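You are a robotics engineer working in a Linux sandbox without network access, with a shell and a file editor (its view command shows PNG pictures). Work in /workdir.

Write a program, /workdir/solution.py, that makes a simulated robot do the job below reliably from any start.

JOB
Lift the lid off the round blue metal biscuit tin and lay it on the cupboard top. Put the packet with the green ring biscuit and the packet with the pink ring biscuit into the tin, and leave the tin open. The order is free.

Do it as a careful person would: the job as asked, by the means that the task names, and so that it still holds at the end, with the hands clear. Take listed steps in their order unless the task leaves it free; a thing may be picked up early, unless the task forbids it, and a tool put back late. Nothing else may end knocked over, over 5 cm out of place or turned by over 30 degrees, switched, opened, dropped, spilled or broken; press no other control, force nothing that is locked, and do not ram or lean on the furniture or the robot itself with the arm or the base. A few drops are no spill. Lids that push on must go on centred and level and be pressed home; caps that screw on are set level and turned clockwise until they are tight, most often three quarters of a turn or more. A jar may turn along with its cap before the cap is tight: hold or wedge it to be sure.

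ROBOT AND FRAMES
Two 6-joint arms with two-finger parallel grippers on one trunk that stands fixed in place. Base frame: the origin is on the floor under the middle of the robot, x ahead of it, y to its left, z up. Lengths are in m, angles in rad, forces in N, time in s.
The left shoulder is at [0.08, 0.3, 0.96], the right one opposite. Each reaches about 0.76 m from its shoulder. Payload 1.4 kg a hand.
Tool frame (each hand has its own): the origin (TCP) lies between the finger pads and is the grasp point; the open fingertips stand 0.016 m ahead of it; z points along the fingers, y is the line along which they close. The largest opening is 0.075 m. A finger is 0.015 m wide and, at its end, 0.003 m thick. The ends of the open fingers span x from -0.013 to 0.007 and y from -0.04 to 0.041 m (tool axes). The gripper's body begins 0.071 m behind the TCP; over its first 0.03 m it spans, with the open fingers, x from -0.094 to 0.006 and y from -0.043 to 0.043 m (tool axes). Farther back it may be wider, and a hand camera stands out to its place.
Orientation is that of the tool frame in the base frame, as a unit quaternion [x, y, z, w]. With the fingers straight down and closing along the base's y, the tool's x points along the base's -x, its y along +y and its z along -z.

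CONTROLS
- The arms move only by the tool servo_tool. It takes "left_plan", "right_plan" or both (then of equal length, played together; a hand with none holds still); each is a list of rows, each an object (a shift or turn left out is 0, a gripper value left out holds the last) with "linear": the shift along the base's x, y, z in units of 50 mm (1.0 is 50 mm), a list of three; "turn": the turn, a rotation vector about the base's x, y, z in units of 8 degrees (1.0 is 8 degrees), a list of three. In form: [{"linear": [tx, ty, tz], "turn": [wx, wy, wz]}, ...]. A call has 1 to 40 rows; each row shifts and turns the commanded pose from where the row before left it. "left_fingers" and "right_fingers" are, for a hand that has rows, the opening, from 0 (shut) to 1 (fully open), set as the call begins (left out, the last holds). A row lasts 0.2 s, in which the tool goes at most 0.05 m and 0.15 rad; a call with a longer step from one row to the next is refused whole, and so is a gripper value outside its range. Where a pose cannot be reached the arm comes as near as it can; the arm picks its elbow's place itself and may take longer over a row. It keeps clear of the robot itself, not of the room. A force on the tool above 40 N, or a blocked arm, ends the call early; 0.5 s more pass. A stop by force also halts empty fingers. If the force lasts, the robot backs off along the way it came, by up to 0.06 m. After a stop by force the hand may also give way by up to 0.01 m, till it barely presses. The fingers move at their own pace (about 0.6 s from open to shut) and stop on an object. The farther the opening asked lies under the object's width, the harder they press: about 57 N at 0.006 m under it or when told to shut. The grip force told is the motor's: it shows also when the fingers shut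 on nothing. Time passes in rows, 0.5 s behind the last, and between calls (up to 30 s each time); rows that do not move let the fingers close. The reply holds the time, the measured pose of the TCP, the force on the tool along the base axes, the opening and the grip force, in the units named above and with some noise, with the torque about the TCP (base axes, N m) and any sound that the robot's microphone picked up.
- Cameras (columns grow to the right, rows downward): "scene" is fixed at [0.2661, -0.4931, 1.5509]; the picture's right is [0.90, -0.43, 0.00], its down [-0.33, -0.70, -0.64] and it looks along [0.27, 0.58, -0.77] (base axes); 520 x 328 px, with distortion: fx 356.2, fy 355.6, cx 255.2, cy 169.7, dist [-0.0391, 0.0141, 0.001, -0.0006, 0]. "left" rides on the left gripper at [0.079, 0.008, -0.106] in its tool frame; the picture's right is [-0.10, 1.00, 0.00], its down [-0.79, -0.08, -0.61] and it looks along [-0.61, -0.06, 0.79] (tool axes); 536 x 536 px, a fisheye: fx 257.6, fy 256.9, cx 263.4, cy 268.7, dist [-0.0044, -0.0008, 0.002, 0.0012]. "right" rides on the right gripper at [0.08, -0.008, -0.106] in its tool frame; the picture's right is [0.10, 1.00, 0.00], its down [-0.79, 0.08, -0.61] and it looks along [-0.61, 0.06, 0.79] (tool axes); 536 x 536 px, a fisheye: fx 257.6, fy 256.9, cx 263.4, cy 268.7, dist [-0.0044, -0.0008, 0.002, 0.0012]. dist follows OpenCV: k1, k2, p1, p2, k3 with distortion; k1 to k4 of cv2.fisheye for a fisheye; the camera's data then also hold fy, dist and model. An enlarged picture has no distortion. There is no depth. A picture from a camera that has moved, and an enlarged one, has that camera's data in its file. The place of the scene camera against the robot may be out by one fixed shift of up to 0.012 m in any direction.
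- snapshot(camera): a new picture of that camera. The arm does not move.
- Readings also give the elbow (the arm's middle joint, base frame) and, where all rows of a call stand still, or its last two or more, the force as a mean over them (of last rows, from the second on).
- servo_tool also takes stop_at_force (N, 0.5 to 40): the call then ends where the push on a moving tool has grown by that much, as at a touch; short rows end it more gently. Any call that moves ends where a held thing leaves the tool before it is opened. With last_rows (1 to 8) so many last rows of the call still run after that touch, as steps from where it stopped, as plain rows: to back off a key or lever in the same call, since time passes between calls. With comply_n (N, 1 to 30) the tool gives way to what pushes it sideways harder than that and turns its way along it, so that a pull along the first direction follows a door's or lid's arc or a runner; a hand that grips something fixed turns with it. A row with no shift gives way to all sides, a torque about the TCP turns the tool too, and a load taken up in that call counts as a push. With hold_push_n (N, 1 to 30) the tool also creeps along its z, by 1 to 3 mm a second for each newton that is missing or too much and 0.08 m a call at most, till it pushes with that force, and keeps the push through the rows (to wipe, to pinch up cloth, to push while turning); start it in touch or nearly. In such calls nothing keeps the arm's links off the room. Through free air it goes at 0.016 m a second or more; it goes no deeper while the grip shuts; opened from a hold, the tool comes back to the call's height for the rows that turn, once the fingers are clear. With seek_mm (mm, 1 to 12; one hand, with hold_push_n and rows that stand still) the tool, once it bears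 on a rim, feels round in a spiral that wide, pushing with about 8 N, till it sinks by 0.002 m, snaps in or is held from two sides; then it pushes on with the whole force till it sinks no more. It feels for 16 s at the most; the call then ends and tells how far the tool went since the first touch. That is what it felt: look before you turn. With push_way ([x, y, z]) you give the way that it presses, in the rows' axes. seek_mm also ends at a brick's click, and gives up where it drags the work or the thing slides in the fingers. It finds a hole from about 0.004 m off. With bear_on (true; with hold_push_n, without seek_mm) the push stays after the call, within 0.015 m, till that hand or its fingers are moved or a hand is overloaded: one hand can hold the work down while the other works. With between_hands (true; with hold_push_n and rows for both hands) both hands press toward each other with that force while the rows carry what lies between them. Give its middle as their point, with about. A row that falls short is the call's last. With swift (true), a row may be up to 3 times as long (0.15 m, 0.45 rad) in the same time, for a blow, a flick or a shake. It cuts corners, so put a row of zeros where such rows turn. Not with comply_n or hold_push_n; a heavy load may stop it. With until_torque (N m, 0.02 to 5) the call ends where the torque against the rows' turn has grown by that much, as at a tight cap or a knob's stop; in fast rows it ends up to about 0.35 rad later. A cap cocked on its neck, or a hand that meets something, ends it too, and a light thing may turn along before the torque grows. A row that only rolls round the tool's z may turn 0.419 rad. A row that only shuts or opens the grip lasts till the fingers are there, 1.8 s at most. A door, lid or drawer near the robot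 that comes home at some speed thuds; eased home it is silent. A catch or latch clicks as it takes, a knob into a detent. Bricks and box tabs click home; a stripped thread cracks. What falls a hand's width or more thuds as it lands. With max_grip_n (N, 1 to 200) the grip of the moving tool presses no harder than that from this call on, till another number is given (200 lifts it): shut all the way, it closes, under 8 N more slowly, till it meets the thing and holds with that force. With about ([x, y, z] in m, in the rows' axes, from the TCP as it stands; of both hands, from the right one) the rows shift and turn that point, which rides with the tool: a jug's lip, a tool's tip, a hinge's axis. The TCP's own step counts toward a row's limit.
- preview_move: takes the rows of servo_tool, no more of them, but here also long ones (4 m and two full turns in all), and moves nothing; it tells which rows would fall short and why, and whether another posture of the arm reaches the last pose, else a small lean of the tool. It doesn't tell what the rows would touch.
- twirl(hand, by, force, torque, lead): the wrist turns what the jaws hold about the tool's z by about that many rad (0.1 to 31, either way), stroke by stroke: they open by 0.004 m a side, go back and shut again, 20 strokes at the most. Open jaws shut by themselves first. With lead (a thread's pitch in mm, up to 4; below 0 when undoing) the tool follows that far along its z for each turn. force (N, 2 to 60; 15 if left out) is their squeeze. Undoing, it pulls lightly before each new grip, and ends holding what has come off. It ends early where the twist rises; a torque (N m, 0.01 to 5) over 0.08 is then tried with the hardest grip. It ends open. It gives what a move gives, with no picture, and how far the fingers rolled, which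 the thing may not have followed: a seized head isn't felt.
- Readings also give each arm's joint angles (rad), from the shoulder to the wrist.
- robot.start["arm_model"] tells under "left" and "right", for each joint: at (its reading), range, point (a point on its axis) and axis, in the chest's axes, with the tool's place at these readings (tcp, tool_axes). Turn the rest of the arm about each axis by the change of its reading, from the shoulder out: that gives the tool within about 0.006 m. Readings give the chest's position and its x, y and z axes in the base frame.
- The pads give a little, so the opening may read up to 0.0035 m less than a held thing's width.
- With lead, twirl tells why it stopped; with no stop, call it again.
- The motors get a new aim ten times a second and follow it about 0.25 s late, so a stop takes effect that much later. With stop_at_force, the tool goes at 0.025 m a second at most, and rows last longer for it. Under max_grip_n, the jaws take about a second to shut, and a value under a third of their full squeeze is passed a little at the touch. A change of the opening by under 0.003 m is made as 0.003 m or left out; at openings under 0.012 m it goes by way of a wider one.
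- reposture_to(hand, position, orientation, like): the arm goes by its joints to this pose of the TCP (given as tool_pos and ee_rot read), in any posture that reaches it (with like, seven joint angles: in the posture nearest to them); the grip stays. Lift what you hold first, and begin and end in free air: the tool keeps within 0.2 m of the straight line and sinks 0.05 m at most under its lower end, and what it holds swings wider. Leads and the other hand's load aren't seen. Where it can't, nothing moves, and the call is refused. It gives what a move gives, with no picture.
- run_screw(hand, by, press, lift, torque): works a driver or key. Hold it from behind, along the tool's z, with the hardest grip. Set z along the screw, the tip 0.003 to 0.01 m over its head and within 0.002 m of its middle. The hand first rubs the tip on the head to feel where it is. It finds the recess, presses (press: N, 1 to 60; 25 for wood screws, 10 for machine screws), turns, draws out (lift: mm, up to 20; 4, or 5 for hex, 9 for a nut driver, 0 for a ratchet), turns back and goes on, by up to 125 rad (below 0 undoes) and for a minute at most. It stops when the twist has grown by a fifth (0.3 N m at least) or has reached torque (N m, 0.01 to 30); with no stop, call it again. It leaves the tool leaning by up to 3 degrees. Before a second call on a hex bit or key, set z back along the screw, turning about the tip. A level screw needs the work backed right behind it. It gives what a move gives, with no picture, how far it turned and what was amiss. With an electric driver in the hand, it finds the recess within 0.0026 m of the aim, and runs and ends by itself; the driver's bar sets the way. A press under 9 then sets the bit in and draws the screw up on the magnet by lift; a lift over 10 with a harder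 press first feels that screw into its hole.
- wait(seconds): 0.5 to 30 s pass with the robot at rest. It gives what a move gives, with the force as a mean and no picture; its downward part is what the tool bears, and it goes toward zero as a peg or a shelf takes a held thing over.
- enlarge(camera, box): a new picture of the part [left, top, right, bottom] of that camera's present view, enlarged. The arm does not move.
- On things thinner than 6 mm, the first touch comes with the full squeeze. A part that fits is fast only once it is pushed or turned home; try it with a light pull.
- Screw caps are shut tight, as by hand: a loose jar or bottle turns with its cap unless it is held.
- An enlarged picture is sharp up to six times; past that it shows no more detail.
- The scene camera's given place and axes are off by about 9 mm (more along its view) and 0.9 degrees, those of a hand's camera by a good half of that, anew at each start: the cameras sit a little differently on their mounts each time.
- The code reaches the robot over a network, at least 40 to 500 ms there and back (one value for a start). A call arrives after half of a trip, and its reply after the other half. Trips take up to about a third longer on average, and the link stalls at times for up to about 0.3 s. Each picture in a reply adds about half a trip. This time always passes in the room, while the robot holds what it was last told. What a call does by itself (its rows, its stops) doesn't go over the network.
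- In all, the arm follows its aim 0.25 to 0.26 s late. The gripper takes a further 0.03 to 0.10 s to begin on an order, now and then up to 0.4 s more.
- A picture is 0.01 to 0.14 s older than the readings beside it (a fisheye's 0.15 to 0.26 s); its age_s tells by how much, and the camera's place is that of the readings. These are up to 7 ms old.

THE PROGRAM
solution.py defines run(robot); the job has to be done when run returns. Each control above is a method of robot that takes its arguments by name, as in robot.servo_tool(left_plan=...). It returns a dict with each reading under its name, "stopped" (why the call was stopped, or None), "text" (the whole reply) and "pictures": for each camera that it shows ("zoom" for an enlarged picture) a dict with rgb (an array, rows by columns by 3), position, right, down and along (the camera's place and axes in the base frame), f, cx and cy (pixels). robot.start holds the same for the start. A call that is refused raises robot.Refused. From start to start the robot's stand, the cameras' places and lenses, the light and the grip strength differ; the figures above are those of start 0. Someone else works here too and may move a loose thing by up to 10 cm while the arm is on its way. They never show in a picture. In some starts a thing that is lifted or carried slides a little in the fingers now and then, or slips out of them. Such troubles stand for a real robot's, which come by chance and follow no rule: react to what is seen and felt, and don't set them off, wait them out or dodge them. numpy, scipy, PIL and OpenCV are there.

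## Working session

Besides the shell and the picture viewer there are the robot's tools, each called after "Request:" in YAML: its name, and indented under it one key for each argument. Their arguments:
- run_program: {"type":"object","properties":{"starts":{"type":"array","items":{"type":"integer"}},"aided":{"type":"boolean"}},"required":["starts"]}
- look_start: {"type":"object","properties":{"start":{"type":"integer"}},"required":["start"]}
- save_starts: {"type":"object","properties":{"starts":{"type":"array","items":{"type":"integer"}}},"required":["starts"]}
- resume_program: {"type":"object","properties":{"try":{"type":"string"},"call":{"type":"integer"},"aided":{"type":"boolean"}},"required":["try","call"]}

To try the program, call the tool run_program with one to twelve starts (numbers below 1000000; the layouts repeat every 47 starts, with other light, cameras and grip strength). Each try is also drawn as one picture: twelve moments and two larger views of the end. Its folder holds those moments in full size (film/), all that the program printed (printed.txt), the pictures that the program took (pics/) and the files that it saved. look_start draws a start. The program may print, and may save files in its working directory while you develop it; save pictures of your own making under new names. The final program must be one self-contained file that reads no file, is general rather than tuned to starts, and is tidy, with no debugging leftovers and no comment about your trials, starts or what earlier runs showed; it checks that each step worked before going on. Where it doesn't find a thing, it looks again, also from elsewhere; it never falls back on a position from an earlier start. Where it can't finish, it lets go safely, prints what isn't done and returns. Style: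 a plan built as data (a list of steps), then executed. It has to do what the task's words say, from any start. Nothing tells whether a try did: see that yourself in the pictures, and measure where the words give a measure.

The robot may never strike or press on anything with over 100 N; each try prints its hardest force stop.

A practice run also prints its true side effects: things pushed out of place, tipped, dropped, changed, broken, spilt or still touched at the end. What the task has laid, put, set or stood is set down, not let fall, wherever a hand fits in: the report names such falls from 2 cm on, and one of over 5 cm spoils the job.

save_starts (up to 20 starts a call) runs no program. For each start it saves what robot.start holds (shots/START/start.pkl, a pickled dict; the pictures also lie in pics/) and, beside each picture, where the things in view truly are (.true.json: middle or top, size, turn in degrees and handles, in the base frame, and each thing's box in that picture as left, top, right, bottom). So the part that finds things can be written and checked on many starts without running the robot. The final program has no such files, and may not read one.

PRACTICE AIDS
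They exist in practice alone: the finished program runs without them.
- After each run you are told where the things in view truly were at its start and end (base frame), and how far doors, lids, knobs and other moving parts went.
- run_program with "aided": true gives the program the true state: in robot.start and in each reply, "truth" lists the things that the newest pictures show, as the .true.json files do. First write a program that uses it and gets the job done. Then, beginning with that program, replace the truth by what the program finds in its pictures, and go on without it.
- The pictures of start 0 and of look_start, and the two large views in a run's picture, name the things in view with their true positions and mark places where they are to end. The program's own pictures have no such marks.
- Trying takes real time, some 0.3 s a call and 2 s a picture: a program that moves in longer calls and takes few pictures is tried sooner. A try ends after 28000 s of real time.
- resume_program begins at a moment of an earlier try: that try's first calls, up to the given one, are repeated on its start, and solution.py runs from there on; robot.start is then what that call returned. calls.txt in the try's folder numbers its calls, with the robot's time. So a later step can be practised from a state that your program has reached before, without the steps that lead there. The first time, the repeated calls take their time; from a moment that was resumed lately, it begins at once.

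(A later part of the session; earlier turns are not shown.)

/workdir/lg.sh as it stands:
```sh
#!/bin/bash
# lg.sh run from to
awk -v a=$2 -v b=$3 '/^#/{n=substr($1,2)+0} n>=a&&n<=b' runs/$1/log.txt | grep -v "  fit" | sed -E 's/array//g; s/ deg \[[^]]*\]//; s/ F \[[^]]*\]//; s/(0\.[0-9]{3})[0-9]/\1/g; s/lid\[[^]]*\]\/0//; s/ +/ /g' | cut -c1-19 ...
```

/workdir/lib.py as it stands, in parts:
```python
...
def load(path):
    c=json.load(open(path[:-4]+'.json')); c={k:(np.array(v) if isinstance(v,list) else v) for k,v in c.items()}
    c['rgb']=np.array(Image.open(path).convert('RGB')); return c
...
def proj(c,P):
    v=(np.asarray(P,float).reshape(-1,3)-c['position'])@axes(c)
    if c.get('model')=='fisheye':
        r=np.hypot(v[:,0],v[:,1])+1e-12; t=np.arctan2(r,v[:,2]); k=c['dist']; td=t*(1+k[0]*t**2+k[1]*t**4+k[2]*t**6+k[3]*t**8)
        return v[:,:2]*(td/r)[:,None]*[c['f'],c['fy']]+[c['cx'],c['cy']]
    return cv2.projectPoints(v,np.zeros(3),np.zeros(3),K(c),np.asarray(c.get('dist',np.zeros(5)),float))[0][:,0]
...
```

View /workdir/start0/pics/000_scene.png

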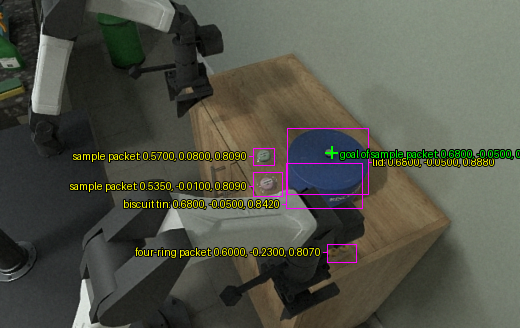

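```bash
cd /workdir && ls runs && ls runs/015_start11 runs/015_start11/pics && ./lg.sh 015_start11 0 80 && cat mont.py lib.py
```

```text
004_start6
005_start6
006_start6
007_start6
008_start6
009_start6
010_start6
011_start6
012_start0
012_start1
012_start11
012_start14
012_start16
012_start2
012_start3
012_start4
012_start5
012_start7
012_start8
012_start9
013_start0
013_start1
013_start2
013_start3
014_start0
014_start2
014_start4
015_start1
015_start10
015_start11
015_start12
015_start13
015_start14
015_start3
015_start5
015_start6
015_start7
015_start8
015_start9
runs/015_start11:
calls.txt
film
film.png
log.pkl
log.txt
pics
printed.txt
solution.py

runs/015_start11/pics:
000_left.json
000_left.png
000_right.json
000_right.png
000_scene.json
000_scene.png
004_left.json
004_left.png
006_left.json
006_left.png
009_left.json
009_left.png
011_left.json
011_left.png
031_left.json
031_left.png
033_left.json
033_left.png
036_left.json
036_left.png
038_left.json
038_left.png
046_left.json
046_left.png
049_left.json
049_left.png
058_left.json
058_left.png
061_left.json
061_left.png
063_left.json
063_left.png
066_left.json
066_left.png
073_left.json
073_left.png
076_left.json
076_left.png
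085_left.json
085_left.png
088_left.json
088_left.png
090_left.json
090_left.png
#1 t3 l lookouts/use/wake to [0.417 0.300 1.0261] lean 40 err [-0.5 0.2 0.3] w 0.074
#2 t5 l lookouts/use/wake to [0.417 0.300 1.0261] lean 60 err [0. 0.8 1.1] w 0.074
 pic 003_left bisc[0.68, 0.0, 0.842]/0 samp[0.57, 0.13, 0.809]/0 samp[0.535, 0.04, 0.809]/0 
 calib True [-6.7882 2.5755 5.8206]
#4 t8 l survey/search to [0.53 0.2 1.06] lean 30 err [-1.7 1.8 -0.3] w 0.074
 pic 005_left bisc[0.68, 0.0, 0.842]/0 samp[0.57, 0.13, 0.809]/0 samp[0.535, 0.04, 0.809]/0 
 LOOK {} ok tin [ 0.678 -0.013 0.797] shut tilt [-1.7 0.3 0. ] lid None {'pink': ([0.533, 0.030, 0.797]), 'green': ([0.57 , 0.120, 0.797]), 'yellow': ([ 0.592, -0.191, 0.797])}
#6 t12 l open_tin/take_lid/search to [0.558 0.047 0.977] lean 42 err [ 1.9 1.7 -1.8] w 0.074
 pic 007_left bisc[0.68, 0.0, 0.842]/0 samp[0.57, 0.13, 0.809]/0 samp[0.535, 0.04, 0.809]/0 
 LOOK {} ok tin [ 0.679 -0.009 0.800] shut tilt [-1.4 0.6 0. ] lid None {'pink': ([0.534, 0.032, 0.800]), 'green': ([0.570, 0.122, 0.800]), 'yellow': ([ 0.593, -0.186, 0.800])}
#8 t16 l open_tin/take_lid to [ 0.675 -0.007 0.942] lean 58 err [-1.1 -1.1 1.8] w 0.055
 pic 009_left bisc[0.68, 0.0, 0.842]/0 samp[0.57, 0.13, 0.809]/0 samp[0.535, 0.04, 0.809]/0 
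 LOOK {'close': True} ok tin [ 0.679 -0.009 0.801] shut tilt [-1.4 0.6 0. ] lid None {}
#10 t18 l take_lid/grip_knob/descend to [ 0.675 -0.006 0.912] lean 57 err [ 1.6 -0.7 1.1] w 0.055
#11 t20 l take_lid/grip_knob/descend to [ 0.675 -0.006 0.904] lean 57 err [ 2.9 -0.5 1.1] w 0.055
#12 t22 l take_lid/grip_knob/descend to [ 0.675 -0.006 0.904] lean 57 err [-0.3 0.4 0.7] w 0.055
#13 grip (0.0,) {} w 0.019 53.0 at [ 0.673 -0.005 0.905]
 HEARD pop
#14 t27 l open_tin/take_lid to [ 0.675 -0.006 0.949] lean 58 err [ -8.3 1.3 -17.8] w 0.019
#15 t29 l open_tin/take_lid to [ 0.675 -0.006 0.949] lean 58 err [ 0.6 -0.5 0.5] w 0.019
#16 t34 l open_tin/lay_lid to [0.678 0.296 0.949] lean 57 err [-3.7 -4.7 -6. ] w 0.019
#17 t37 l open_tin/lay_lid to [0.678 0.296 0.857] lean 50 err [-0.5 -1.6 7.2] w 0.019
#18 grip (0.0,) {'force': 10} w 0.020 13.2 at [0.678 0.295 0.864]
#19 t40 l open_tin/lay_lid/descend to [0.678 0.296 0.841] lean 50 err [ 1.1 -1.2 0.3] w 0.020
#20 t42 l open_tin/lay_lid/descend to [0.678 0.296 0.833] lean 50 err [2.2 0.4 4.4] w 0.020
#21 grip (0.055,) {} w 0.054 0.0 at [0.682 0.297 0.839]
#22 t45 l open_tin/lay_lid/rise to [0.682 0.297 0.901] lean 51 err [ 2.3 1. -0.7] w 0.054
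#23 t47 l tin_is_open to [0.543 0.297 0.981] lean 42 err [2.3 1.6 3.5] w 0.054
 pic 024_left bisc[0.675, 0.002, 0.842]/0 samp[0.57, 0.13, 0.809]/0 samp[0.535, 0.04, 0.809]/0 
 LOOK {} ok tin [ 0.679 -0.007 0.801] open tilt [-2.1 0.2 0. ] lid [0.686 0.298 0.801] {'green': ([0.573, 0.123, 0.801])}
#25 t50 l tin_is_open/search to [0.53 0.2 1.06] lean 30 err [-2.2 -1.5 2.6] w 0.054
 pic 026_left bisc[0.675, 0.002, 0.842]/0 samp[0.57, 0.13, 0.809]/0 samp[0.535, 0.04, 0.809]/0 
 LOOK {} ok tin [ 0.673 -0.008 0.794] open tilt [-1.4 0.6 0. ] lid [0.687 0.287 0.794] {'pink': ([0.533 , 0.033, 0.794]), 'green': ([0.570, 0.122, 0.794]), 'yellow': ([ 0.591, -0.187, 0.794]
#27 t54 l pack/take_packet/search to [0.523 0.054 0.974] lean 36 err [0.8 1.5 3. ] w 0.054
 pic 028_left bisc[0.675, 0.002, 0.842]/0 samp[0.57, 0.13, 0.809]/0 samp[0.535, 0.04, 0.809]/0 
 LOOK {} ok tin [ 0.675 -0.009 0.799] open tilt [-1.3 0.4 0. ] lid [0.684 0.292 0.799] {'pink': ([0.534, 0.032, 0.799]), 'green': ([0.571, 0.122, 0.799]), 'yellow': ([ 0.593, -0.188, 0.799])
#29 t57 l pack/take_packet to [0.530 0.034 0.871] lean 38 err [1.1 0.9 2.9] w 0.074
 pic 030_left bisc[0.675, 0.002, 0.842]/0 samp[0.57, 0.13, 0.809]/0 samp[0.535, 0.04, 0.809]/0 
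 LOOK {'close': True} ok tin [ 0.675 -0.009 0.800] open tilt [-1.3 0.4 0. ] lid [0.684 0.292 0.799] {'pink': ([0.533, 0.032, 0.800]), 'green': ([0.57 , 0.121, 0.800]), 'yellow': ([ 0.579, -0
#31 t60 l pack/take_packet/descend to [0.529 0.034 0.826 ] lean 38 err [1. 0.6 1.8] w 0.074
#32 t62 l pack/take_packet/descend to [0.529 0.034 0.818 ] lean 38 err [ 0.2 0.3 -0.7] w 0.074
#33 grip (0.032,) {'force': 6} w 0.031 1.0 at [0.530 0.035 0.817 ]
#34 t68 l pack/take_packet to [0.529 0.034 0.928 ] lean 38 err [-3.4 -0.2 -7.4] w 0.031
#35 t71 l pack/put_in_tin to [0.554 0.050 0.980] lean 42 err [-0.4 -0.4 -1.8] w 0.031
 pic 036_left bisc[0.675, 0.002, 0.842]/0 samp[0.57, 0.13, 0.809]/0 samp[0.557, 0.053, 0.971]/None 
 LOOK {} ok tin [ 0.676 -0.003 0.8 ] open tilt [-1.3 0.7 0. ] lid [0.684 0.292 0.799] {'green': ([0.571, 0.126, 0.8 ]), 'yellow': ([ 0.595, -0.181, 0.8 ])}
#37 t74 l pack/put_in_tin to [ 0.658 -0.015 0.93 ] lean 54 err [1.2 2.2 3.9] w 0.031
 pic 038_left bisc[0.675, 0.002, 0.842]/0 samp[0.57, 0.13, 0.809]/0 samp[0.668, -0.008, 0.926]/None 
 LOOK {'close': True} ok tin [ 0.674 -0.006 0.800] open tilt [-1.3 0.7 0. ] lid [0.684 0.292 0.799] {'yellow': ([ 0.595, -0.185, 0.800])}
#39 t79 l pack/put_in_tin/descend to [ 0.656 -0.017 0.830] lean 48 err [ 1. -2.4 4.3] w 0.031
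#40 t80 l pack/put_in_tin/descend to [ 0.656 -0.017 0.822] lean 48 err [ 1.4 0.8 -1.5] w 0.031
#41 grip (0.058,) {} w 0.058 0.0 at [ 0.657 -0.017 0.820]
#42 t86 l pack/put_in_tin to [ 0.656 -0.017 0.930] lean 54 err [-2.6 0.1 -6.8] w 0.058
#43 t91 l is_packed/search to [0.620 0.098 1.0358] lean 38 err [-0.1 -1. 2.8] w 0.058
 pic 044_left bisc[0.672, 0.001, 0.842]/0 samp[0.57, 0.13, 0.809]/0 samp[0.661, -0.015, 0.814]/None 
 LOOK {} NONE tin [ 0.674 -0.006 0.800] open tilt [-1.3 0.7 0. ] lid [0.684 0.292 0.799] 
#45 t96 l is_packed/search to [0.53 0.2 1.06] lean 30 err [ 2. -2.1 0.2] w 0.058
 pic 046_left bisc[0.672, 0.001, 0.842]/0 samp[0.57, 0.13, 0.809]/0 samp[0.661, -0.015, 0.814]/None 
 LOOK {} ok tin [ 0.671 -0.007 0.795] open tilt [-1.5 0.6 0. ] lid [0.685 0.297 0.795] {'pink': ([ 0.664 , -0.030, 0.795]), 'green': ([0.570, 0.123, 0.795]), 'yellow': ([ 0.593, -0.187, 0.79
#47 t100 l pack/take_packet/search to [0.538 0.093 0.975] lean 36 err [ 1. -0. 4.1] w 0.058
 pic 048_left bisc[0.672, 0.001, 0.842]/0 samp[0.57, 0.13, 0.809]/0 samp[0.661, -0.015, 0.814]/None 
 LOOK {} ok tin [ 0.672 -0.009 0.798] open tilt [-1.5 0.5 0. ] lid [0.685 0.292 0.798] {'pink': ([ 0.619, -0.101, 0.798]), 'green': ([0.571, 0.122, 0.798]), 'yellow': ([ 0.593, -0.188, 0.798
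#49 t103 l pack/take_packet to [0.566 0.123 0.871] lean 38 err [-0.5 0.8 4.8] w 0.074
 pic 050_left bisc[0.672, 0.001, 0.842]/0 samp[0.57, 0.13, 0.809]/0 samp[0.661, -0.015, 0.814]/None 
 LOOK {'close': True} ok tin [ 0.673 -0.006 0.799] open tilt [-1.5 0.5 0. ] lid [0.685 0.292 0.798] {'green': ([0.571, 0.124, 0.799]), 'yellow': ([ 0.586, -0.176, 0.799])}
#51 t106 l pack/take_packet/descend to [0.566 0.126 0.824] lean 38 err [-1.3 -0.5 1.1] w 0.074
#52 t108 l pack/take_packet/descend to [0.566 0.126 0.816] lean 38 err [-0.4 -0.1 -0.5] w 0.074
#53 grip (0.032,) {'force': 6} w 0.031 0.8 at [0.566 0.126 0.816]
#54 t114 l pack/take_packet to [0.566 0.126 0.926] lean 38 err [-0. 0.8 -8.2] w 0.031
#55 t117 l pack/put_in_tin to [0.552 0.053 0.979] lean 42 err [-1.1 2.2 -3.9] w 0.031
 pic 056_left bisc[0.672, 0.001, 0.842]/0 samp[0.557, 0.062, 0.972]/None samp[0.661, -0.015, 0.814]/None 
 LOOK {} ok tin [ 0.671 -0.006 0.799] open tilt [-1.3 0.7 0. ] lid [0.685 0.292 0.798] {'yellow': ([ 0.593, -0.184, 0.799])}
#57 t121 l pack/put_in_tin to [ 0.653 -0.018 0.929] lean 53 err [0.2 1.9 6.6] w 0.031
 pic 058_left bisc[0.672, 0.001, 0.842]/0 samp[0.661, -0.01, 0.933]/None samp[0.661, -0.015, 0.814]/None 
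 LOOK {'close': True} ok tin [ 0.671 -0.007 0.800] open tilt [-1.3 0.7 0. ] lid [0.685 0.292 0.798] {'pink': ([ 0.666, -0.028 , 0.800]), 'yellow': ([ 0.595, -0.187 , 0.800])}
#59 t125 l pack/put_in_tin/descend to [ 0.653 -0.018 0.830] lean 47 err [ 1.8 -0.4 4.1] w 0.031
#60 t127 l pack/put_in_tin/descend to [ 0.653 -0.018 0.822] lean 47 err [ 3.3 -0.5 5.5] w 0.031
#61 t129 l pack/put_in_tin/descend to [ 0.653 -0.018 0.822] lean 47 err [2.9 0.5 4.3] w 0.031
#62 grip (0.058,) {} w 0.058 0.2 at [ 0.653 -0.017 0.821]
#63 t134 l pack/put_in_tin to [ 0.653 -0.018 0.930] lean 53 err [ -7.5 0.7 -15.6] w 0.058
#64 t139 l is_packed/search to [0.617 0.098 1.0359] lean 38 err [ 2.6 -3.1 0.2] w 0.058
 pic 065_left bisc[0.67, 0.001, 0.842]/0 samp[0.639, 0.033, 0.813]/None samp[0.642, -0.048, 0.813]/None 
 LOOK {} NONE tin [ 0.671 -0.007 0.800] open tilt [-1.3 0.7 0. ] lid [0.685 0.292 0.798] 
#66 t145 l is_packed/search to [0.53 0.2 1.06] lean 30 err [ 2.4 -1.8 -1.2] w 0.058
 pic 067_left bisc[0.67, 0.001, 0.842]/0 samp[0.639, 0.033, 0.813]/None samp[0.642, -0.048, 0.813]/None 
 LOOK {} ok tin [ 0.668 -0.007 0.795] open tilt [-1.6 0.8 0. ] lid [0.685 0.297 0.795] {'pink': ([ 0.647, -0.059, 0.795]), 'yellow': ([ 0.593, -0.186, 0.795])}
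#68 t148 l is_packed/search to [0.53 0.05 1.06] lean 38 err [-3.2 1. 4. ] w 0.058
 pic 069_left bisc[0.67, 0.001, 0.842]/0 samp[0.639, 0.033, 0.813]/None samp[0.642, -0.048, 0.813]/None 
 LOOK {} ok tin [ 0.669 -0.007 0.798] open tilt [-1.3 0.7 0. ] lid [0.685 0.297 0.795] {'pink': ([ 0.648 , -0.058, 0.798]), 'green': ([0.656, 0.015 , 0.798]), 'yellow': ([ 0.593, -0.186, 0.7
#70 t152 l withdraw/park to [0.417 0.300 1.0261] lean 10 err [-2.2 -3.8 1.4] w 0.058
import sys,numpy as np
from PIL import Image, ImageDraw
def mont(files,out,cols=3,scale=1.0):
    ims=[Image.open(f).convert('RGB') if isinstance(f,str) else Image.fromarray(f) for f in files]
    ims=[i.resize((int(i.width*scale),int(i.height*scale)),Image.LANCZOS) for i in ims]
    w=max(i.width for i in ims);h=max(i.height for i in ims)
    rows=(len(ims)+cols-1)//cols
    G=Image.new('RGB',(w*min(cols,len(ims)),h*rows))
    for k,i in enumerate(ims):
        if isinstance(files[k],str): ImageDraw.Draw(i).text((2,2),files[k].split('/')[-1],fill=(255,255,0))
        G.paste(i,(k%cols*w,k//cols*h))
    G.save(out)
if __name__=='__main__':
    mont(sys.argv[4:],sys.argv[1],int(sys.argv[2]),float(sys.argv[3]))
import numpy as np, json, pickle, cv2
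from scipy.spatial.transform import Rotation as Rot
from PIL import Image
def load(path):
    c=json.load(open(path[:-4]+'.json')); c={k:(np.array(v) if isinstance(v,list) else v) for k,v in c.items()}
    c['rgb']=np.array(Image.open(path).convert('RGB')); return c
def axes(c): return np.array([c['right'],c['down'],c['along']]).T
def K(c): return np.array([[c['f'],0,c['cx']],[0,c.get('fy',c['f']),c['cy']],[0,0,1.]])
def rays(c,px):
    px=np.asarray(px,float).reshape(-1,1,2)
    m=c.get('model')
    if m=='fisheye':
        xy=(px[:,0]-[c['cx'],c['cy']])/[c['f'],c['fy']]; td=np.linalg.norm(xy,axis=1)+1e-12; t=td.copy(); k=c['dist']
        for _ in range(8): t=td/(1+k[0]*t**2+k[1]*t**4+k[2]*t**6+k[3]*t**8)
        v=np.c_[xy/td[:,None]*np.sin(t)[:,None],np.cos(t)]
    else:
        xy=cv2.undistortPoints(px,K(c),np.asarray(c.get('dist',np.zeros(5)),float))[:,0]; v=np.c_[xy,np.ones(len(xy))]
    v/=np.linalg.norm(v,axis=1)[:,None]
    return v@axes(c).T
def proj(c,P):
    v=(np.asarray(P,float).reshape(-1,3)-c['position'])@axes(c)
    if c.get('model')=='fisheye':
        r=np.hypot(v[:,0],v[:,1])+1e-12; t=np.arctan2(r,v[:,2]); k=c['dist']; td=t*(1+k[0]*t**2+k[1]*t**4+k[2]*t**6+k[3]*t**8)
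        return v[:,:2]*(td/r)[:,None]*[c['f'],c['fy']]+[c['cx'],c['cy']]
    return cv2.projectPoints(v,np.zeros(3),np.zeros(3),K(c),np.asarray(c.get('dist',np.zeros(5)),float))[0][:,0]
def hit(c,px,val,ax=2):
    v=rays(c,px); return c['position']+v*((val-c['position'][ax])/v[:,ax])[:,None]
def fk(m,q,chest=np.array([0,0,.96])):
    R=np.eye(3);t=np.zeros(3)
    for i in range(7):
        a=np.array(m['axis'][i])
        if not a.any(): continue
        Ri=Rot.from_rotvec(a/np.linalg.norm(a)*(q[i]-m['at'][i])).as_matrix(); p=np.array(m['point'][i])
        t=t+R@(p-Ri@p); R=R@Ri
    return R@np.array(m['tcp'])+t+chest, R@np.array(m['tool_axes']).T
```

```bash
cd /workdir && P=runs/015_start11/pics; python3 mont.py /tmp/m.png 3 1.0 $P/058_left.png $P/061_left.png $P/063_left.png $P/073_left.png $P/076_left.png $P/085_left.png
```

```text
(no output)
```

View /tmp/m.png

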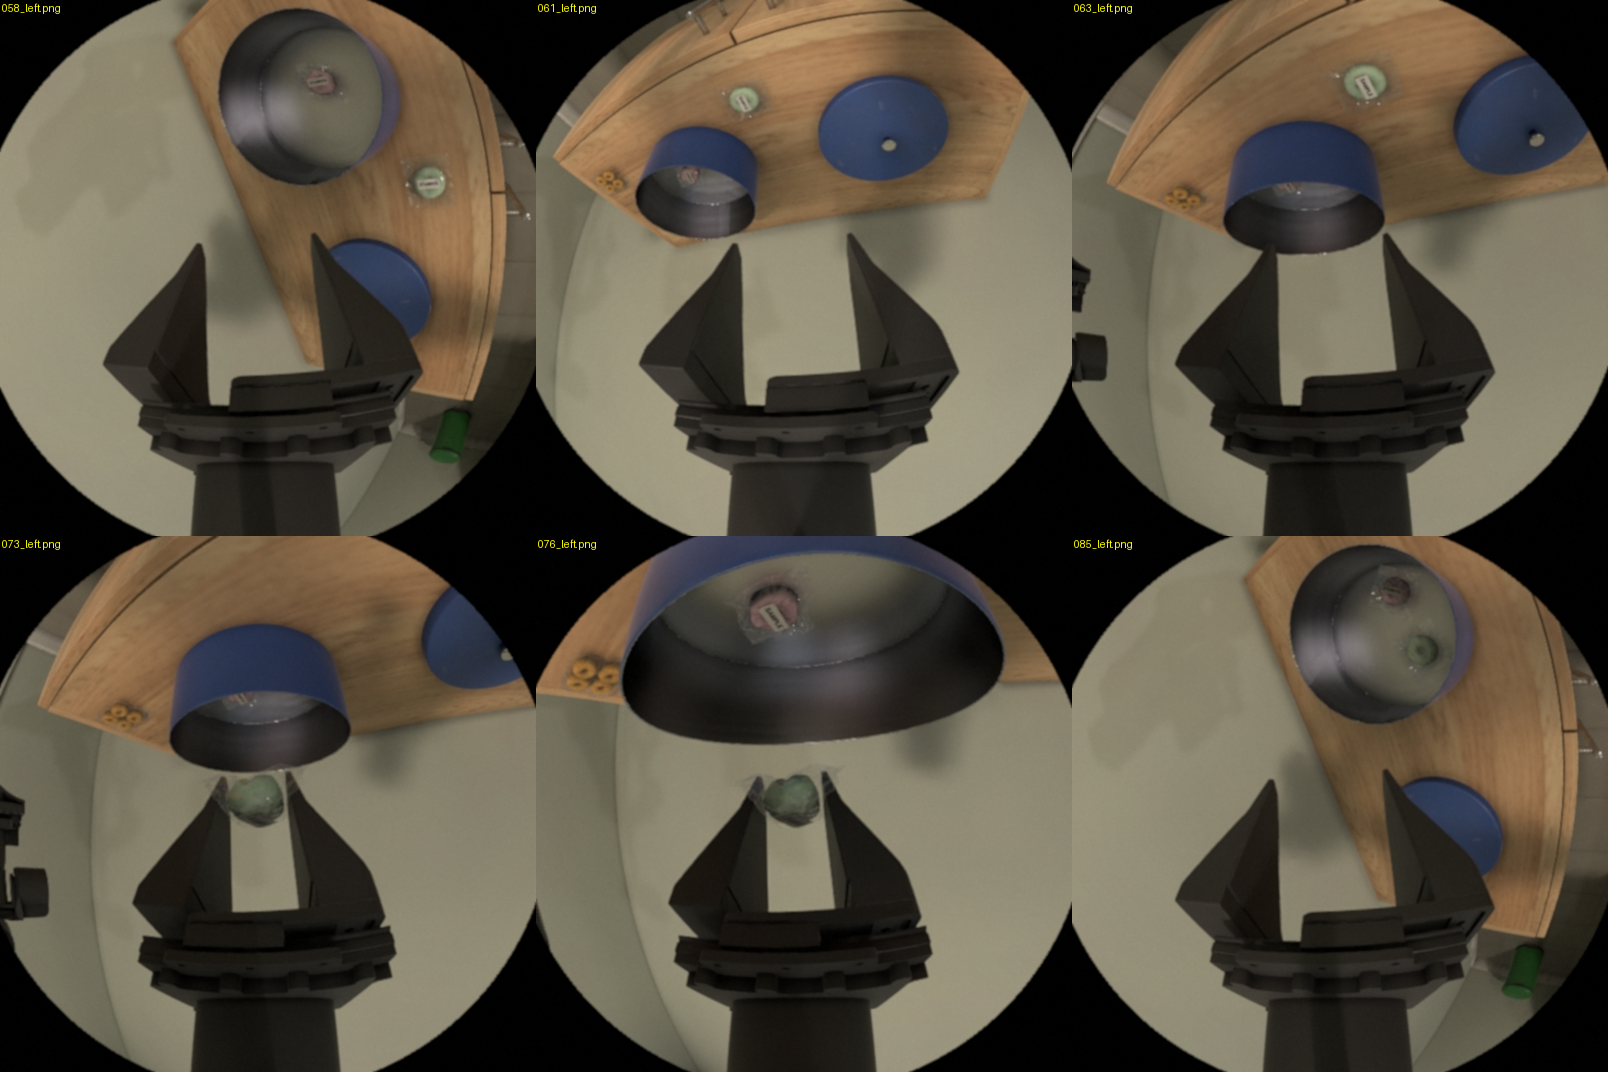

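```bash
cd /workdir && cat kin.py opt3.py | head -120; python3 - <<'E'
import pickle
s=pickle.load(open('shots/0/start.pkl','rb'))
m=s['arm_model']['left']
for k in m: print(k,m[k])
E
```

```text
import numpy as np
from scipy.spatial.transform import Rotation as Rot
L1,L2,L3,L4,OFF=0.264,0.2522,0.0739,0.1667,0.0440
def Ry(a): c,s=np.cos(a),np.sin(a); return np.array([[c,0,s],[0,1,0],[-s,0,c]])
def Rz(a): c,s=np.cos(a),np.sin(a); return np.array([[c,-s,0],[s,c,0],[0,0,1]])
def Rx(a): c,s=np.cos(a),np.sin(a); return np.array([[1,0,0],[0,c,-s],[0,s,c]])
DOWN=np.diag([-1.,1,-1])
def wrist(side,p,R):
    """azimuth, pitch (lean from down), yaw, roll, stretch, link4 frame, j5"""
    j5=p-R@[OFF,0,L4]
    b=np.array([0.06,0.3*side,0.96]); d=j5-b
    az=np.arctan2(d[1],d[0])
    M=Rz(-az)@R@DOWN
    a,bb,c=Rot.from_matrix(M).as_euler('YXZ')
    R4=Rz(az)@Ry(a)
    j4=j5+R4@[0,0,L3]
    s=b+Rz(az)@[0.02,0,0]
    return az,-a,bb,c,np.linalg.norm(j4-s),R4,j5
def box(x,y,z,n=4):
    return np.array(np.meshgrid(np.linspace(*x,n),np.linspace(*y,n),np.linspace(*z,n))).reshape(3,-1).T
def hand(w):
    P=[]
    for s in(1,-1):
        for z,x0,x1,t in[(0.016,-0.010,0.002,0.003),(0.0,-0.019,0.006,0.007),(-0.016,-0.034,0.007,0.012),(-0.032,-0.058,0.008,0.018),(-0.04,-0.092,0.009,0.021),(-0.056,-0.096,0.009,0.022)]:
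            P.append(box((x0,x1),(s*w/2,s*(w/2+t)),(z,z),3))
    P.append(box((-0.094,0.006),(-0.043,0.043),(-0.071,-0.085),5))
    P.append(box((-0.108,-0.075),(-0.02,0.02),(-0.071,-0.11),3))
    a=np.linspace(0,2*np.pi,24,endpoint=False)
    for z in np.arange(-0.085,-0.24,-0.008): P.append(np.c_[-OFF+0.029*np.cos(a),0.029*np.sin(a),0*a+z])
    for x in np.arange(-0.014,0.08,0.006): P.append(box((x,x),(-0.012,0.012),(-0.124,-0.112),2))
    c=box((-.0125,.0125),(-.02,.02),(-.0125,.0125),4)@Ry(-0.657).T+[0.087,0,-0.117]
    P.append(c)
    return np.unique(np.vstack(P).round(5),axis=0)
def tin_clear(P,c):
    r=np.hypot(P[:,0]-c[0],P[:,1]-c[1])
    return np.hypot(r-0.097,np.maximum(P[:,2]-0.885,0))
def ik(side,p,R):
    az,pitch,yaw,roll,s,R4,j5=wrist(side,p,R)
    j4=j5+R4@[0,0,L3]; d=Rz(-az)@(j4-[0.06,0.3*side,0.96])-[0.02,0,0]
    bend=np.arccos(np.clip((s*s-L1*L1-L2*L2)/(2*L1*L2),-1,1))
    q2=np.arctan2(d[0],d[2])-np.arctan2(L2*np.sin(bend),L1+L2*np.cos(bend))
    return np.array([az,q2,bend,np.pi-pitch-q2-bend,yaw,roll])
from kin import *
from scipy.optimize import minimize
import sys
np.set_printoptions(precision=3,suppress=True,linewidth=200)
def sbox(P,lo,hi):
    d=np.maximum(np.array(lo)-P,P-np.array(hi)); return np.linalg.norm(np.maximum(d,0),axis=1)+np.minimum(d.max(1),0)
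def sdf(P,w):
    Q=P.copy(); Q[:,1]=abs(Q[:,1]); o={}
    o['f1']=sbox(Q,(-.02,0,-0.005),(.005,w/2+.006,.016))
    o['f2']=sbox(Q,(-.04,0,-0.025),(.007,w/2+.013,-.005))
    o['f3']=sbox(Q,(-.06,0,-0.04),(.008,w/2+.019,-.025))
    o['f4']=sbox(Q,(-.096,0,-0.057),(.008,w/2+.022,-.04))
    o['body']=sbox(Q,(-.094,0,-0.088),(.006,.043,-.071))
    o['cyl']=np.maximum(np.hypot(Q[:,0]+OFF,Q[:,1])-0.029,Q[:,2]+0.07)
    o['stalk']=sbox(Q,(-.02,-.013,-.124),(.08,.013,-.112))
    o['cam']=sbox((Q-[.087,0,-.117])@Ry(-.657),(-.0125,-.02,-.0125),(.0125,.02,.0125))
    return o
a=np.linspace(0,2*np.pi,120,endpoint=False)
WALL=np.vstack([np.c_[.097*np.cos(a),.097*np.sin(a),0*a+z] for z in (0.885,0.87,0.85,0.83)])
if __name__=='__main__':
 W=0.055; H=hand(W)
 for r in (0.60,0.63,0.648,0.669,0.70,0.73):
  for z in (0.816,0.828,0.84,0.855):
    c=np.array([0.08+r,0.3,0]); out=[]
    def cost(v,pr=False):
        p=np.array([c[0]+v[0]*.1,c[1]+v[1]*.1,z])
        az=np.arctan2(p[1]-0.3,p[0]-0.06)
        R=Rz(az)@Ry(-v[2])@Rx(v[3])@Rz(v[4])@DOWN
        w=wrist(1,p,R)
        o={k:x.min() for k,x in sdf((WALL+c-p)@R,W).items()}
        o['pk']=0.096-0.025-.1*np.hypot(v[0],v[1])
        cl=min(o.values()); fl=(H@R.T+p)[:,2].min()-0.802
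        if pr: return 'clear %.3f floor %.3f off %s pyr %s s %.3f'%(cl,fl,v[:2]*.1,np.degrees(w[1:4]).round(),w[4])
        return -cl+5*max(0,-fl)+5*max(0,w[4]-0.511)+max(0,abs(w[3])-2.0)
    for seeds in ([(0,0,.75,0,0),(0.3,0,.9,0,0.2),(-.2,0,.6,0,0),(0,-.2,.75,0,0.6)],[(0,-.45,.8,0,1.6),(-.2,-.4,.5,0,1.9)]):
        b=min((minimize(cost,s,method='Nelder-Mead',options=dict(maxfev=500,initial_simplex=np.vstack([s,s+.15*np.eye(5)]))) for s in map(np.array,seeds)),key=lambda r:r.fun)
        out.append(cost(b.x,True))
    print(r,z,' || '.join(out))
at [0.00524, 0.46496, 0.0, 1.62595, 1.04266, 1.56469, -0.00541]
range [[-2.58309, 3.01942], [-1.53589, 2.05949], [0.0, 0.0], [0.03491, 3.05433], [-1.53589, 1.53589], [0.03491, 3.10669], [-2.05949, 2.05949]]
point [[0.06, 0.3, -0.0409], [0.08, 0.2999, 0.0], [0.08, 0.2999, 0.0], [0.1984, 0.2992, 0.236], [0.4408, 0.298, 0.1662], [0.4809, 0.2978, 0.0926], [0.4417, 0.2978, 0.0569]]
axis [[0.0, 0.0, -1.0], [0.0053, 1.0, 0.0], [0.0, 0.0, 0.0], [0.0053, 1.0, 0.0], [0.0053, 1.0, 0.0], [1.0, -0.0053, 0.0079], [-0.0078, 0.0062, 1.0]]
slides [False, False, False, False, False, False, False]
tcp [0.3987, 0.2974, -0.0744]
tool_axes [[-0.9999, 0.0107, -0.0079], [0.0108, 0.9999, -0.0061], [0.0078, -0.0062, -1.0]]
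```

```bash
cd /workdir && time python3 opt3.py; for s in 9 12 14; do echo == $s; ./lg.sh 015_start$s 39 80 | grep -E "put_in_tin|pic|grip" | cut -c1-130 | head -24; done
```

```text
0.6 0.816 clear 0.010 floor -0.000 off [-0.019 -0.   ] pyr [37.  0.  1.] s 0.478 || clear -0.008 floor -0.005 off [-0.032 -0.039] pyr [ 10. -21. 115.] s 0.511
0.6 0.828 clear 0.023 floor 0.011 off [-0.018  0.001] pyr [30.  3.  3.] s 0.511 || clear 0.020 floor -0.003 off [ 0.021 -0.044] pyr [29. -0. 90.] s 0.511
0.6 0.84 clear 0.028 floor 0.023 off [-0.011 -0.001] pyr [32. -1.  1.] s 0.511 || clear 0.022 floor 0.009 off [ 0.01  -0.046] pyr [30. -5. 70.] s 0.511
0.6 0.855 clear 0.036 floor 0.029 off [ 0.006 -0.018] pyr [34.  5. 42.] s 0.511 || clear 0.024 floor 0.023 off [ 0.024 -0.04 ] pyr [32.  2. 93.] s 0.503
0.63 0.816 clear 0.010 floor -0.000 off [-0.019  0.   ] pyr [37. -0. -0.] s 0.508 || clear -0.002 floor -0.013 off [-0.009 -0.029] pyr [ 24. -10. 115.] s 0.510
0.63 0.828 clear 0.016 floor 0.011 off [-0.013 -0.005] pyr [38.  1.  5.] s 0.511 || clear 0.009 floor 0.000 off [ 0.018 -0.035] pyr [40. 27. 66.] s 0.511
0.63 0.84 clear 0.023 floor 0.023 off [-0.01  -0.005] pyr [39.  2.  6.] s 0.511 || clear 0.017 floor 0.005 off [ 0.021 -0.049] pyr [ 40. -15.  90.] s 0.507
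0.63 0.855 clear 0.029 floor 0.034 off [-0.003 -0.013] pyr [41.  2. 19.] s 0.511 || clear 0.025 floor 0.024 off [ 0.018 -0.03 ] pyr [44.  1. 53.] s 0.507
0.648 0.816 clear 0.009 floor 0.000 off [-0.019  0.   ] pyr [41. -0. -1.] s 0.510 || clear -0.005 floor -0.014 off [-0.037 -0.047] pyr [27. -1. 89.] s 0.509
0.648 0.828 clear 0.012 floor 0.009 off [-0.011 -0.012] pyr [43.  1. 11.] s 0.511 || clear 0.009 floor 0.000 off [ 0.01  -0.038] pyr [44. 17. 55.] s 0.510
0.648 0.84 clear 0.018 floor 0.023 off [-0.008 -0.007] pyr [44. -1.  3.] s 0.511 || clear 0.018 floor 0.004 off [ 0.023 -0.048] pyr [ 48. -11.  84.] s 0.502
0.648 0.855 clear 0.026 floor 0.039 off [-0.006  0.003] pyr [45. -2. -6.] s 0.511 || clear 0.017 floor 0.019 off [ 0.024 -0.046] pyr [57. -9. 76.] s 0.483
0.669 0.816 clear 0.004 floor 0.000 off [-0.015 -0.002] pyr [47. -6. -2.] s 0.511 || clear -0.007 floor -0.007 off [-0.072  0.03 ] pyr [ 18. -29. 114.] s 0.511
0.669 0.828 clear 0.009 floor 0.000 off [-0.005 -0.037] pyr [49. -0. 38.] s 0.508 || clear 0.007 floor 0.000 off [-0.001 -0.019] pyr [47. 15. 52.] s 0.511
0.669 0.84 clear 0.013 floor 0.017 off [-0.011 -0.023] pyr [ 50. -15.  11.] s 0.511 || clear 0.014 floor 0.004 off [ 0.018 -0.053] pyr [ 51. -10.  81.] s 0.511
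0.669 0.855 clear 0.021 floor 0.041 off [-0.005 -0.004] pyr [51. -0.  2.] s 0.511 || clear 0.017 floor 0.019 off [ 0.019 -0.049] pyr [ 56. -13.  73.] s 0.505
0.7 0.816 clear -0.002 floor 0.000 off [-0.022  0.   ] pyr [54. -1. -1.] s 0.511 || clear -0.008 floor -0.014 off [-0.078  0.012] pyr [ 26.   6. 103.] s 0.511
0.7 0.828 clear 0.005 floor 0.000 off [-0.007 -0.01 ] pyr [58.  0. 22.] s 0.511 || clear -0.008 floor 0.001 off [-0.078 -0.01 ] pyr [30. 45. 87.] s 0.509
0.7 0.84 clear 0.008 floor 0.011 off [-0.002 -0.02 ] pyr [59. -2. 40.] s 0.511 || clear 0.004 floor 0.007 off [ 0.011 -0.031] pyr [60. 15. 64.] s 0.509
0.7 0.855 clear 0.009 floor 0.017 off [ 0.004 -0.007] pyr [62.  5. 26.] s 0.511 || clear -0.002 floor 0.019 off [ 0.001 -0.042] pyr [53. -1. 88.] s 0.511
0.73 0.816 clear -0.007 floor 0.000 off [-0.064  0.014] pyr [52.  1.  7.] s 0.505 || clear -0.012 floor -0.000 off [-0.074  0.036] pyr [47. 28. 30.] s 0.511
0.73 0.828 clear -0.004 floor 0.005 off [-0.045 -0.01 ] pyr [56. -4. -4.] s 0.511 || clear -0.006 floor 0.000 off [-0.054 -0.029] pyr [50. 41. 68.] s 0.510
0.73 0.84 clear -0.001 floor 0.010 off [-0.04  -0.008] pyr [58.  3. 16.] s 0.509 || clear -0.007 floor 0.003 off [-0.072 -0.019] pyr [ 50.   5. 106.] s 0.463
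0.73 0.855 clear 0.001 floor 0.016 off [-0.034 -0.004] pyr [62.  4.  3.] s 0.507 || clear -0.003 floor 0.019 off [-0.06  -0.029] pyr [59. 10. 96.] s 0.457
== 9
#39 t75 r pack/put_in_tin to [ 0.544 -0.092 0.983 ] lean 42 err [-1. 1.9 -2.8] w 0.031
 pic 040_right bisc[0.676, -0.047, 0.842]/0 samp[0.57, 0.08, 0.809]/0 samp[0.554, -0.091, 0.97]/None 
#41 t79 r pack/put_in_tin to [ 0.650 -0.031 0.932] lean 47 err [-0.5 -1.7 0.8] w 0.031
 pic 042_right bisc[0.676, -0.047, 0.842]/0 samp[0.57, 0.08, 0.809]/0 samp[0.664, -0.037, 0.924]/None 
#43 t82 r pack/put_in_tin/descend to [ 0.653 -0.027 0.838] lean 42 err [ 1.5 1.3 -0.4] w 0.031
#44 t84 r pack/put_in_tin/descend to [ 0.653 -0.027 0.830] lean 42 err [-1.3 -0.4 -2.8] w 0.031
#45 grip (0.058,) {} w 0.058 0.1 at [ 0.651 -0.028 0.827]
#46 t89 r pack/put_in_tin to [ 0.653 -0.027 0.938] lean 48 err [1.2 0.1 4.1] w 0.058
 pic 048_right bisc[0.676, -0.047, 0.842]/0 samp[0.57, 0.08, 0.809]/0 samp[0.662, -0.032, 0.815]/None 
 pic 050_right bisc[0.676, -0.047, 0.842]/0 samp[0.57, 0.08, 0.809]/0 samp[0.662, -0.032, 0.815]/None 
 pic 052_right bisc[0.676, -0.047, 0.842]/0 samp[0.57, 0.08, 0.809]/0 samp[0.662, -0.032, 0.815]/None 
 pic 054_right bisc[0.676, -0.047, 0.842]/0 samp[0.57, 0.08, 0.809]/0 samp[0.662, -0.032, 0.815]/None 
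#57 grip (0.032,) {'force': 6} w 0.031 0.7 at [0.560 0.086 0.823]
#59 t119 r pack/put_in_tin to [ 0.547 -0.089 0.984] lean 42 err [-2.1 2.2 -7.4] w 0.031
 pic 060_right bisc[0.676, -0.047, 0.842]/0 samp[0.555, -0.091, 0.969]/None samp[0.662, -0.032, 0.815]/None 
#61 t122 r pack/put_in_tin to [ 0.650 -0.031 0.932] lean 47 err [-4.3 -1.8 -6.7] w 0.031
 pic 062_right bisc[0.676, -0.047, 0.842]/0 samp[0.659, -0.042, 0.918]/None samp[0.662, -0.032, 0.815]/None 
#63 t126 r pack/put_in_tin/descend to [ 0.652 -0.027 0.835] lean 41 err [3.4 0.7 8.1] w 0.031
#64 t128 r pack/put_in_tin/descend to [ 0.652 -0.027 0.827] lean 41 err [ 5.5 -0.3 0.8] w 0.031
#65 t129 r pack/put_in_tin/descend to [ 0.652 -0.027 0.827] lean 41 err [1.3 0.2 1. ] w 0.031
#66 grip (0.058,) {} w 0.058 0.1 at [ 0.646 -0.030 0.826]
#67 t134 r pack/put_in_tin to [ 0.652 -0.027 0.935] lean 48 err [ -8.3 -0.1 -12.4] w 0.058
 pic 069_right bisc[0.673, -0.046, 0.842]/0 samp[0.672, 0.006, 0.821]/None samp[0.638, 0.0, 0.813]/None 
 pic 071_right bisc[0.673, -0.046, 0.842]/0 samp[0.672, 0.006, 0.821]/None samp[0.638, 0.0, 0.813]/None 
== 12
#40 t81 r pack/put_in_tin to [ 0.550 -0.084 0.976] lean 42 err [ 0.3 1.7 -4. ] w 0.031
 pic 041_right bisc[0.672, -0.044, 0.842]/0 samp[0.57, 0.08, 0.809]/0 samp[0.55, -0.087, 0.965]/None 
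#42 t84 r pack/put_in_tin to [ 0.658 -0.020 0.931] lean 51 err [ 0.5 -1.6 0.8] w 0.031
 pic 043_right bisc[0.672, -0.044, 0.842]/0 samp[0.57, 0.08, 0.809]/0 samp[0.661, -0.028, 0.923]/None 
#44 t88 r pack/put_in_tin/descend to [ 0.659 -0.022 0.832] lean 45 err [-0.1 0.2 3.1] w 0.031
#45 t90 r pack/put_in_tin/descend to [ 0.659 -0.022 0.824] lean 45 err [0.1 0.9 1.1] w 0.031
#46 grip (0.058,) {} w 0.057 0.1 at [ 0.659 -0.021 0.825]
#47 t95 r pack/put_in_tin to [ 0.659 -0.022 0.932] lean 51 err [-0.1 -0.8 -3.1] w 0.057
 pic 049_right bisc[0.672, -0.044, 0.842]/0 samp[0.57, 0.08, 0.809]/0 samp[0.661, -0.029, 0.815]/None 
 pic 051_right bisc[0.672, -0.044, 0.842]/0 samp[0.57, 0.08, 0.809]/0 samp[0.661, -0.029, 0.815]/None 
 pic 053_right bisc[0.672, -0.044, 0.842]/0 samp[0.57, 0.08, 0.809]/0 samp[0.661, -0.029, 0.815]/None 
 pic 055_right bisc[0.672, -0.044, 0.842]/0 samp[0.57, 0.08, 0.809]/0 samp[0.661, -0.029, 0.815]/None 
#58 grip (0.032,) {'force': 6} w 0.031 0.6 at [0.565 0.084 0.816]
#60 t127 r pack/put_in_tin to [ 0.555 -0.088 0.981] lean 42 err [ 0.1 -0.2 -2.2] w 0.031
 pic 061_right bisc[0.672, -0.044, 0.842]/0 samp[0.559, -0.092, 0.973]/None samp[0.661, -0.029, 0.815]/None 
#62 t130 r pack/put_in_tin to [ 0.657 -0.021 0.930] lean 50 err [-0.1 -2.7 2.3] w 0.031
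 pic 063_right bisc[0.672, -0.044, 0.842]/0 samp[0.663, -0.029, 0.927]/None samp[0.661, -0.029, 0.815]/None 
#64 t134 r pack/put_in_tin/descend to [ 0.658 -0.022 0.832] lean 44 err [1.5 1.3 4.8] w 0.031
#65 t136 r pack/put_in_tin/descend to [ 0.658 -0.022 0.824] lean 44 err [ 2.6 -0.5 4.5] w 0.031
#66 t138 r pack/put_in_tin/descend to [ 0.658 -0.022 0.824] lean 44 err [2.4 0.6 3.8] w 0.031
#67 grip (0.058,) {} w 0.058 0.2 at [ 0.660 -0.021 0.828 ]
#68 t142 r pack/put_in_tin to [ 0.658 -0.022 0.932] lean 51 err [ -6. -1.6 -20.2] w 0.058
 pic 070_right bisc[0.672, -0.044, 0.842]/0 samp[0.663, -0.022, 0.827]/None samp[0.657, -0.019, 0.813]/None 
 pic 072_right bisc[0.672, -0.044, 0.842]/0 samp[0.663, -0.022, 0.827]/None samp[0.657, -0.019, 0.813]/None 
== 14
#39 t77 l pack/put_in_tin/descend to [ 0.655 -0.016 0.831] lean 48 err [ 0.4 -1. 6.6] w 0.030
#40 t79 l pack/put_in_tin/descend to [ 0.655 -0.016 0.823] lean 48 err [ 3. 1.2 -0.6] w 0.030
#41 grip (0.058,) {} w 0.058 0.0 at [ 0.659 -0.018 0.824]
#42 t85 l pack/put_in_tin to [ 0.655 -0.016 0.931] lean 54 err [ -2.8 0.2 -11.7] w 0.058
 pic 044_left bisc[0.671, 0.003, 0.842]/0 samp[0.57, 0.13, 0.809]/0 samp[0.66, -0.015, 0.814]/None 
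 pic 046_left bisc[0.671, 0.003, 0.842]/0 samp[0.57, 0.13, 0.809]/0 samp[0.66, -0.015, 0.814]/None 
 pic 048_left bisc[0.671, 0.003, 0.842]/0 samp[0.57, 0.13, 0.809]/0 samp[0.66, -0.015, 0.814]/None 
 pic 050_left bisc[0.671, 0.003, 0.842]/0 samp[0.57, 0.13, 0.809]/0 samp[0.66, -0.015, 0.814]/None 
#53 grip (0.032,) {'force': 6} w 0.031 0.5 at [0.569 0.124 0.817]
#55 t115 l pack/put_in_tin to [0.553 0.054 0.979] lean 42 err [-2.7 -0.3 -4.4] w 0.031
 pic 056_left bisc[0.671, 0.003, 0.842]/0 samp[0.551, 0.062, 0.97]/None samp[0.66, -0.015, 0.814]/None 
#57 t118 l pack/put_in_tin to [ 0.653 -0.016 0.930] lean 53 err [ 0. -0.4 6. ] w 0.031
 pic 058_left bisc[0.671, 0.003, 0.842]/0 samp[0.655, -0.01, 0.931]/None samp[0.66, -0.015, 0.814]/None 
#59 t122 l pack/put_in_tin/descend to [ 0.652 -0.016 0.831] lean 47 err [1. 0.1 4. ] w 0.031
#60 t124 l pack/put_in_tin/descend to [ 0.652 -0.016 0.823] lean 47 err [3.9 0.1 4.9] w 0.031
#61 t126 l pack/put_in_tin/descend to [ 0.652 -0.016 0.823] lean 47 err [3. 0.1 4.6] w 0.031
#62 grip (0.058,) {} w 0.058 0.0 at [ 0.651 -0.016 0.821]
#63 t130 l pack/put_in_tin to [ 0.652 -0.016 0.931] lean 53 err [ -7.1 0.6 -16.4] w 0.058
 pic 065_left bisc[0.668, 0.002, 0.842]/0 samp[0.669, -0.031, 0.827]/None samp[0.685, -0.04, 0.813]/None 
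 pic 067_left bisc[0.668, 0.002, 0.842]/0 samp[0.669, -0.031, 0.827]/None samp[0.685, -0.04, 0.813]/None 
real	0m18.512s
user	0m18.555s
sys	0m0.077s
```

```bash
cd /workdir && sed -n 58,66p runs/015_start11/calls.txt | cut -c1-200; cat > solution.py <<'E'
import numpy as np
def run(robot):
    box=[270,90,380,200]
    robot.enlarge(camera="scene",box=box)
    r=robot.servo_tool(left_plan=[{}],left_fingers=0.058/0.075,max_grip_n=200)
    robot.enlarge(camera="scene",box=box)
    for k in range(6):
        r=robot.servo_tool(left_plan=[{"linear":[0,0,0.15]}]*2)
        print(r["left_tool_pos"],r["left_grip_width"])
        robot.enlarge(camera="scene",box=box)
E
```

```text
58 121.0 s snapshot
59 125.1 s servo_tool
60 127.0 s servo_tool
61 128.6 s servo_tool
62 129.9 s servo_tool
63 133.7 s servo_tool
64 139.2 s servo_tool
65 139.4 s snapshot
66 144.7 s servo_tool
```

Request:
resume_program:
  try: "015_start11"
  call: 61
  aided: true

```text
start 11: the program ran to its end; ended at 141 s after 15 calls; force stops 0; side effects: none; picture: runs/016_start11/film.png
truly, at the start (base frame, m): biscuit tin middle [0.68, 0.0, 0.842], turned 0.0 degrees; sample packet middle [0.57, 0.13, 0.809], turned 0.0 degrees; sample packet middle [0.535, 0.04, 0.809], turned 0.0 degrees; four-ring packet middle [0.6, -0.18, 0.807], turned 0.0 degrees; lid middle [0.68, 0.0, 0.888], turned 0.0 degrees
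truly, at the end (base frame, m): biscuit tin middle [0.672, 0.001, 0.842], turned -1.0 degrees; sample packet middle [0.672, -0.012, 0.828]; sample packet middle [0.668, -0.025, 0.813]; four-ring packet middle [0.6, -0.18, 0.807], turned 0.0 degrees; lid middle [0.683, 0.302, 0.817], turned 26.0 degrees
truly, parts that move: left stock cupboard door turns from 0 (shut) to 108 (open) degrees: 0 at the start, 0 to 0 on the way, 0 at the end; right stock cupboard door turns from 0 (shut) to 108 (open) degrees: 0 at the start, 0 to 0 on the way, 0 at the end
[0.6527, -0.0148, 0.8265] 0.0581
[0.6524, -0.0133, 0.8439] 0.0581
[0.6519, -0.0137, 0.8643] 0.0581
[0.6513, -0.0124, 0.8656] 0.0581
[0.6512, -0.0114, 0.8659] 0.0581
[0.648, -0.0112, 0.8648] 0.0581
```

```bash
cd /workdir && ls runs/016_start11/pics | tail -20; python3 mont.py /tmp/m.png 4 0.7 $(ls runs/016_start11/pics/*zoom*.png)
```

```text
082_zoom.json
082_zoom.png
084_zoom.json
084_zoom.png
086_zoom.json
086_zoom.png
089_zoom.json
089_zoom.png
091_zoom.json
091_zoom.png
093_zoom.json
093_zoom.png
095_zoom.json
095_zoom.png
097_zoom.json
097_zoom.png
```

View /tmp/m.png

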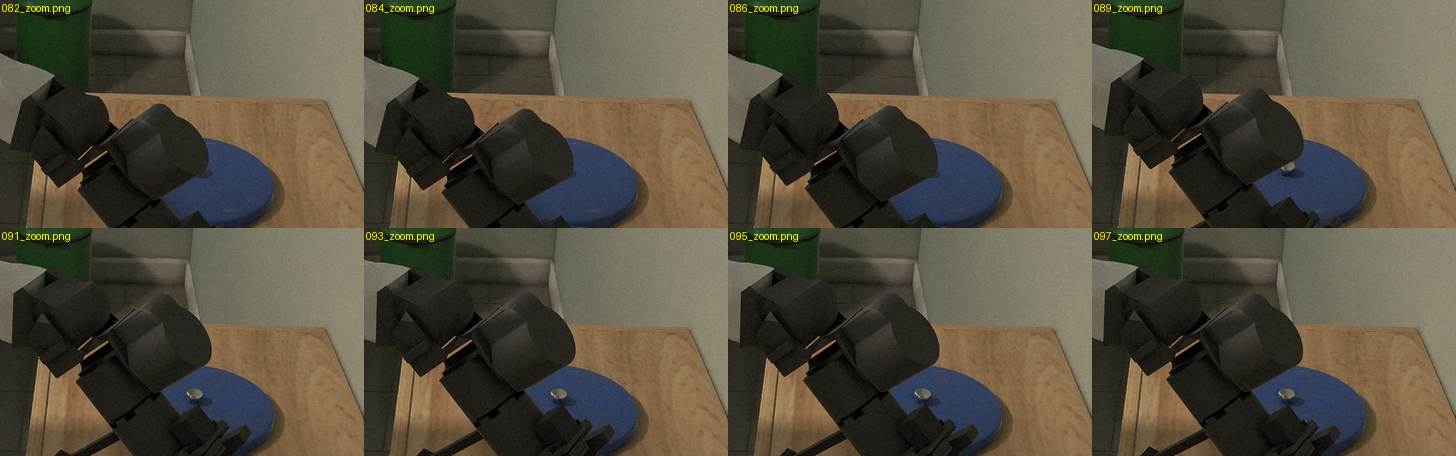

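```bash
cd /workdir && python3 - <<'E'
from lib import *
c=load('runs/015_start11/pics/000_scene.png')
print(proj(c,[[0.66,-0.015,0.84]]))
E
cat > solution.py <<'E'
import numpy as np
def run(robot):
    c=robot.snapshot(camera="scene")["pictures"]["scene"]
    v=(np.array([0.66,-0.015,0.84])-c["position"])@np.array([c["right"],c["down"],c["along"]]).T
    u=v[:2]/v[2]*c["f"]+[c["cx"],c["cy"]]
    box=[int(u[0]-42),int(u[1]-32),int(u[0]+42),int(u[1]+28)]
    robot.enlarge(camera="scene",box=box)
    r=robot.servo_tool(left_plan=[{}],left_fingers=0.058/0.075,max_grip_n=200)
    robot.enlarge(camera="scene",box=box)
    for k in range(6):
        r=robot.servo_tool(left_plan=[{"linear":[-0.02*(k<2),0.01*(k<2),0.15],"turn":[-0.03,-0.06,0]}]*2)
        print(r["left_tool_pos"],r["left_grip_width"],[t["centre"] for t in robot.enlarge(camera="scene",box=box)["truth"] if t["name"][:4]=="samp"])
E
```

```text
[[326.98587913 257.32766109]]
```

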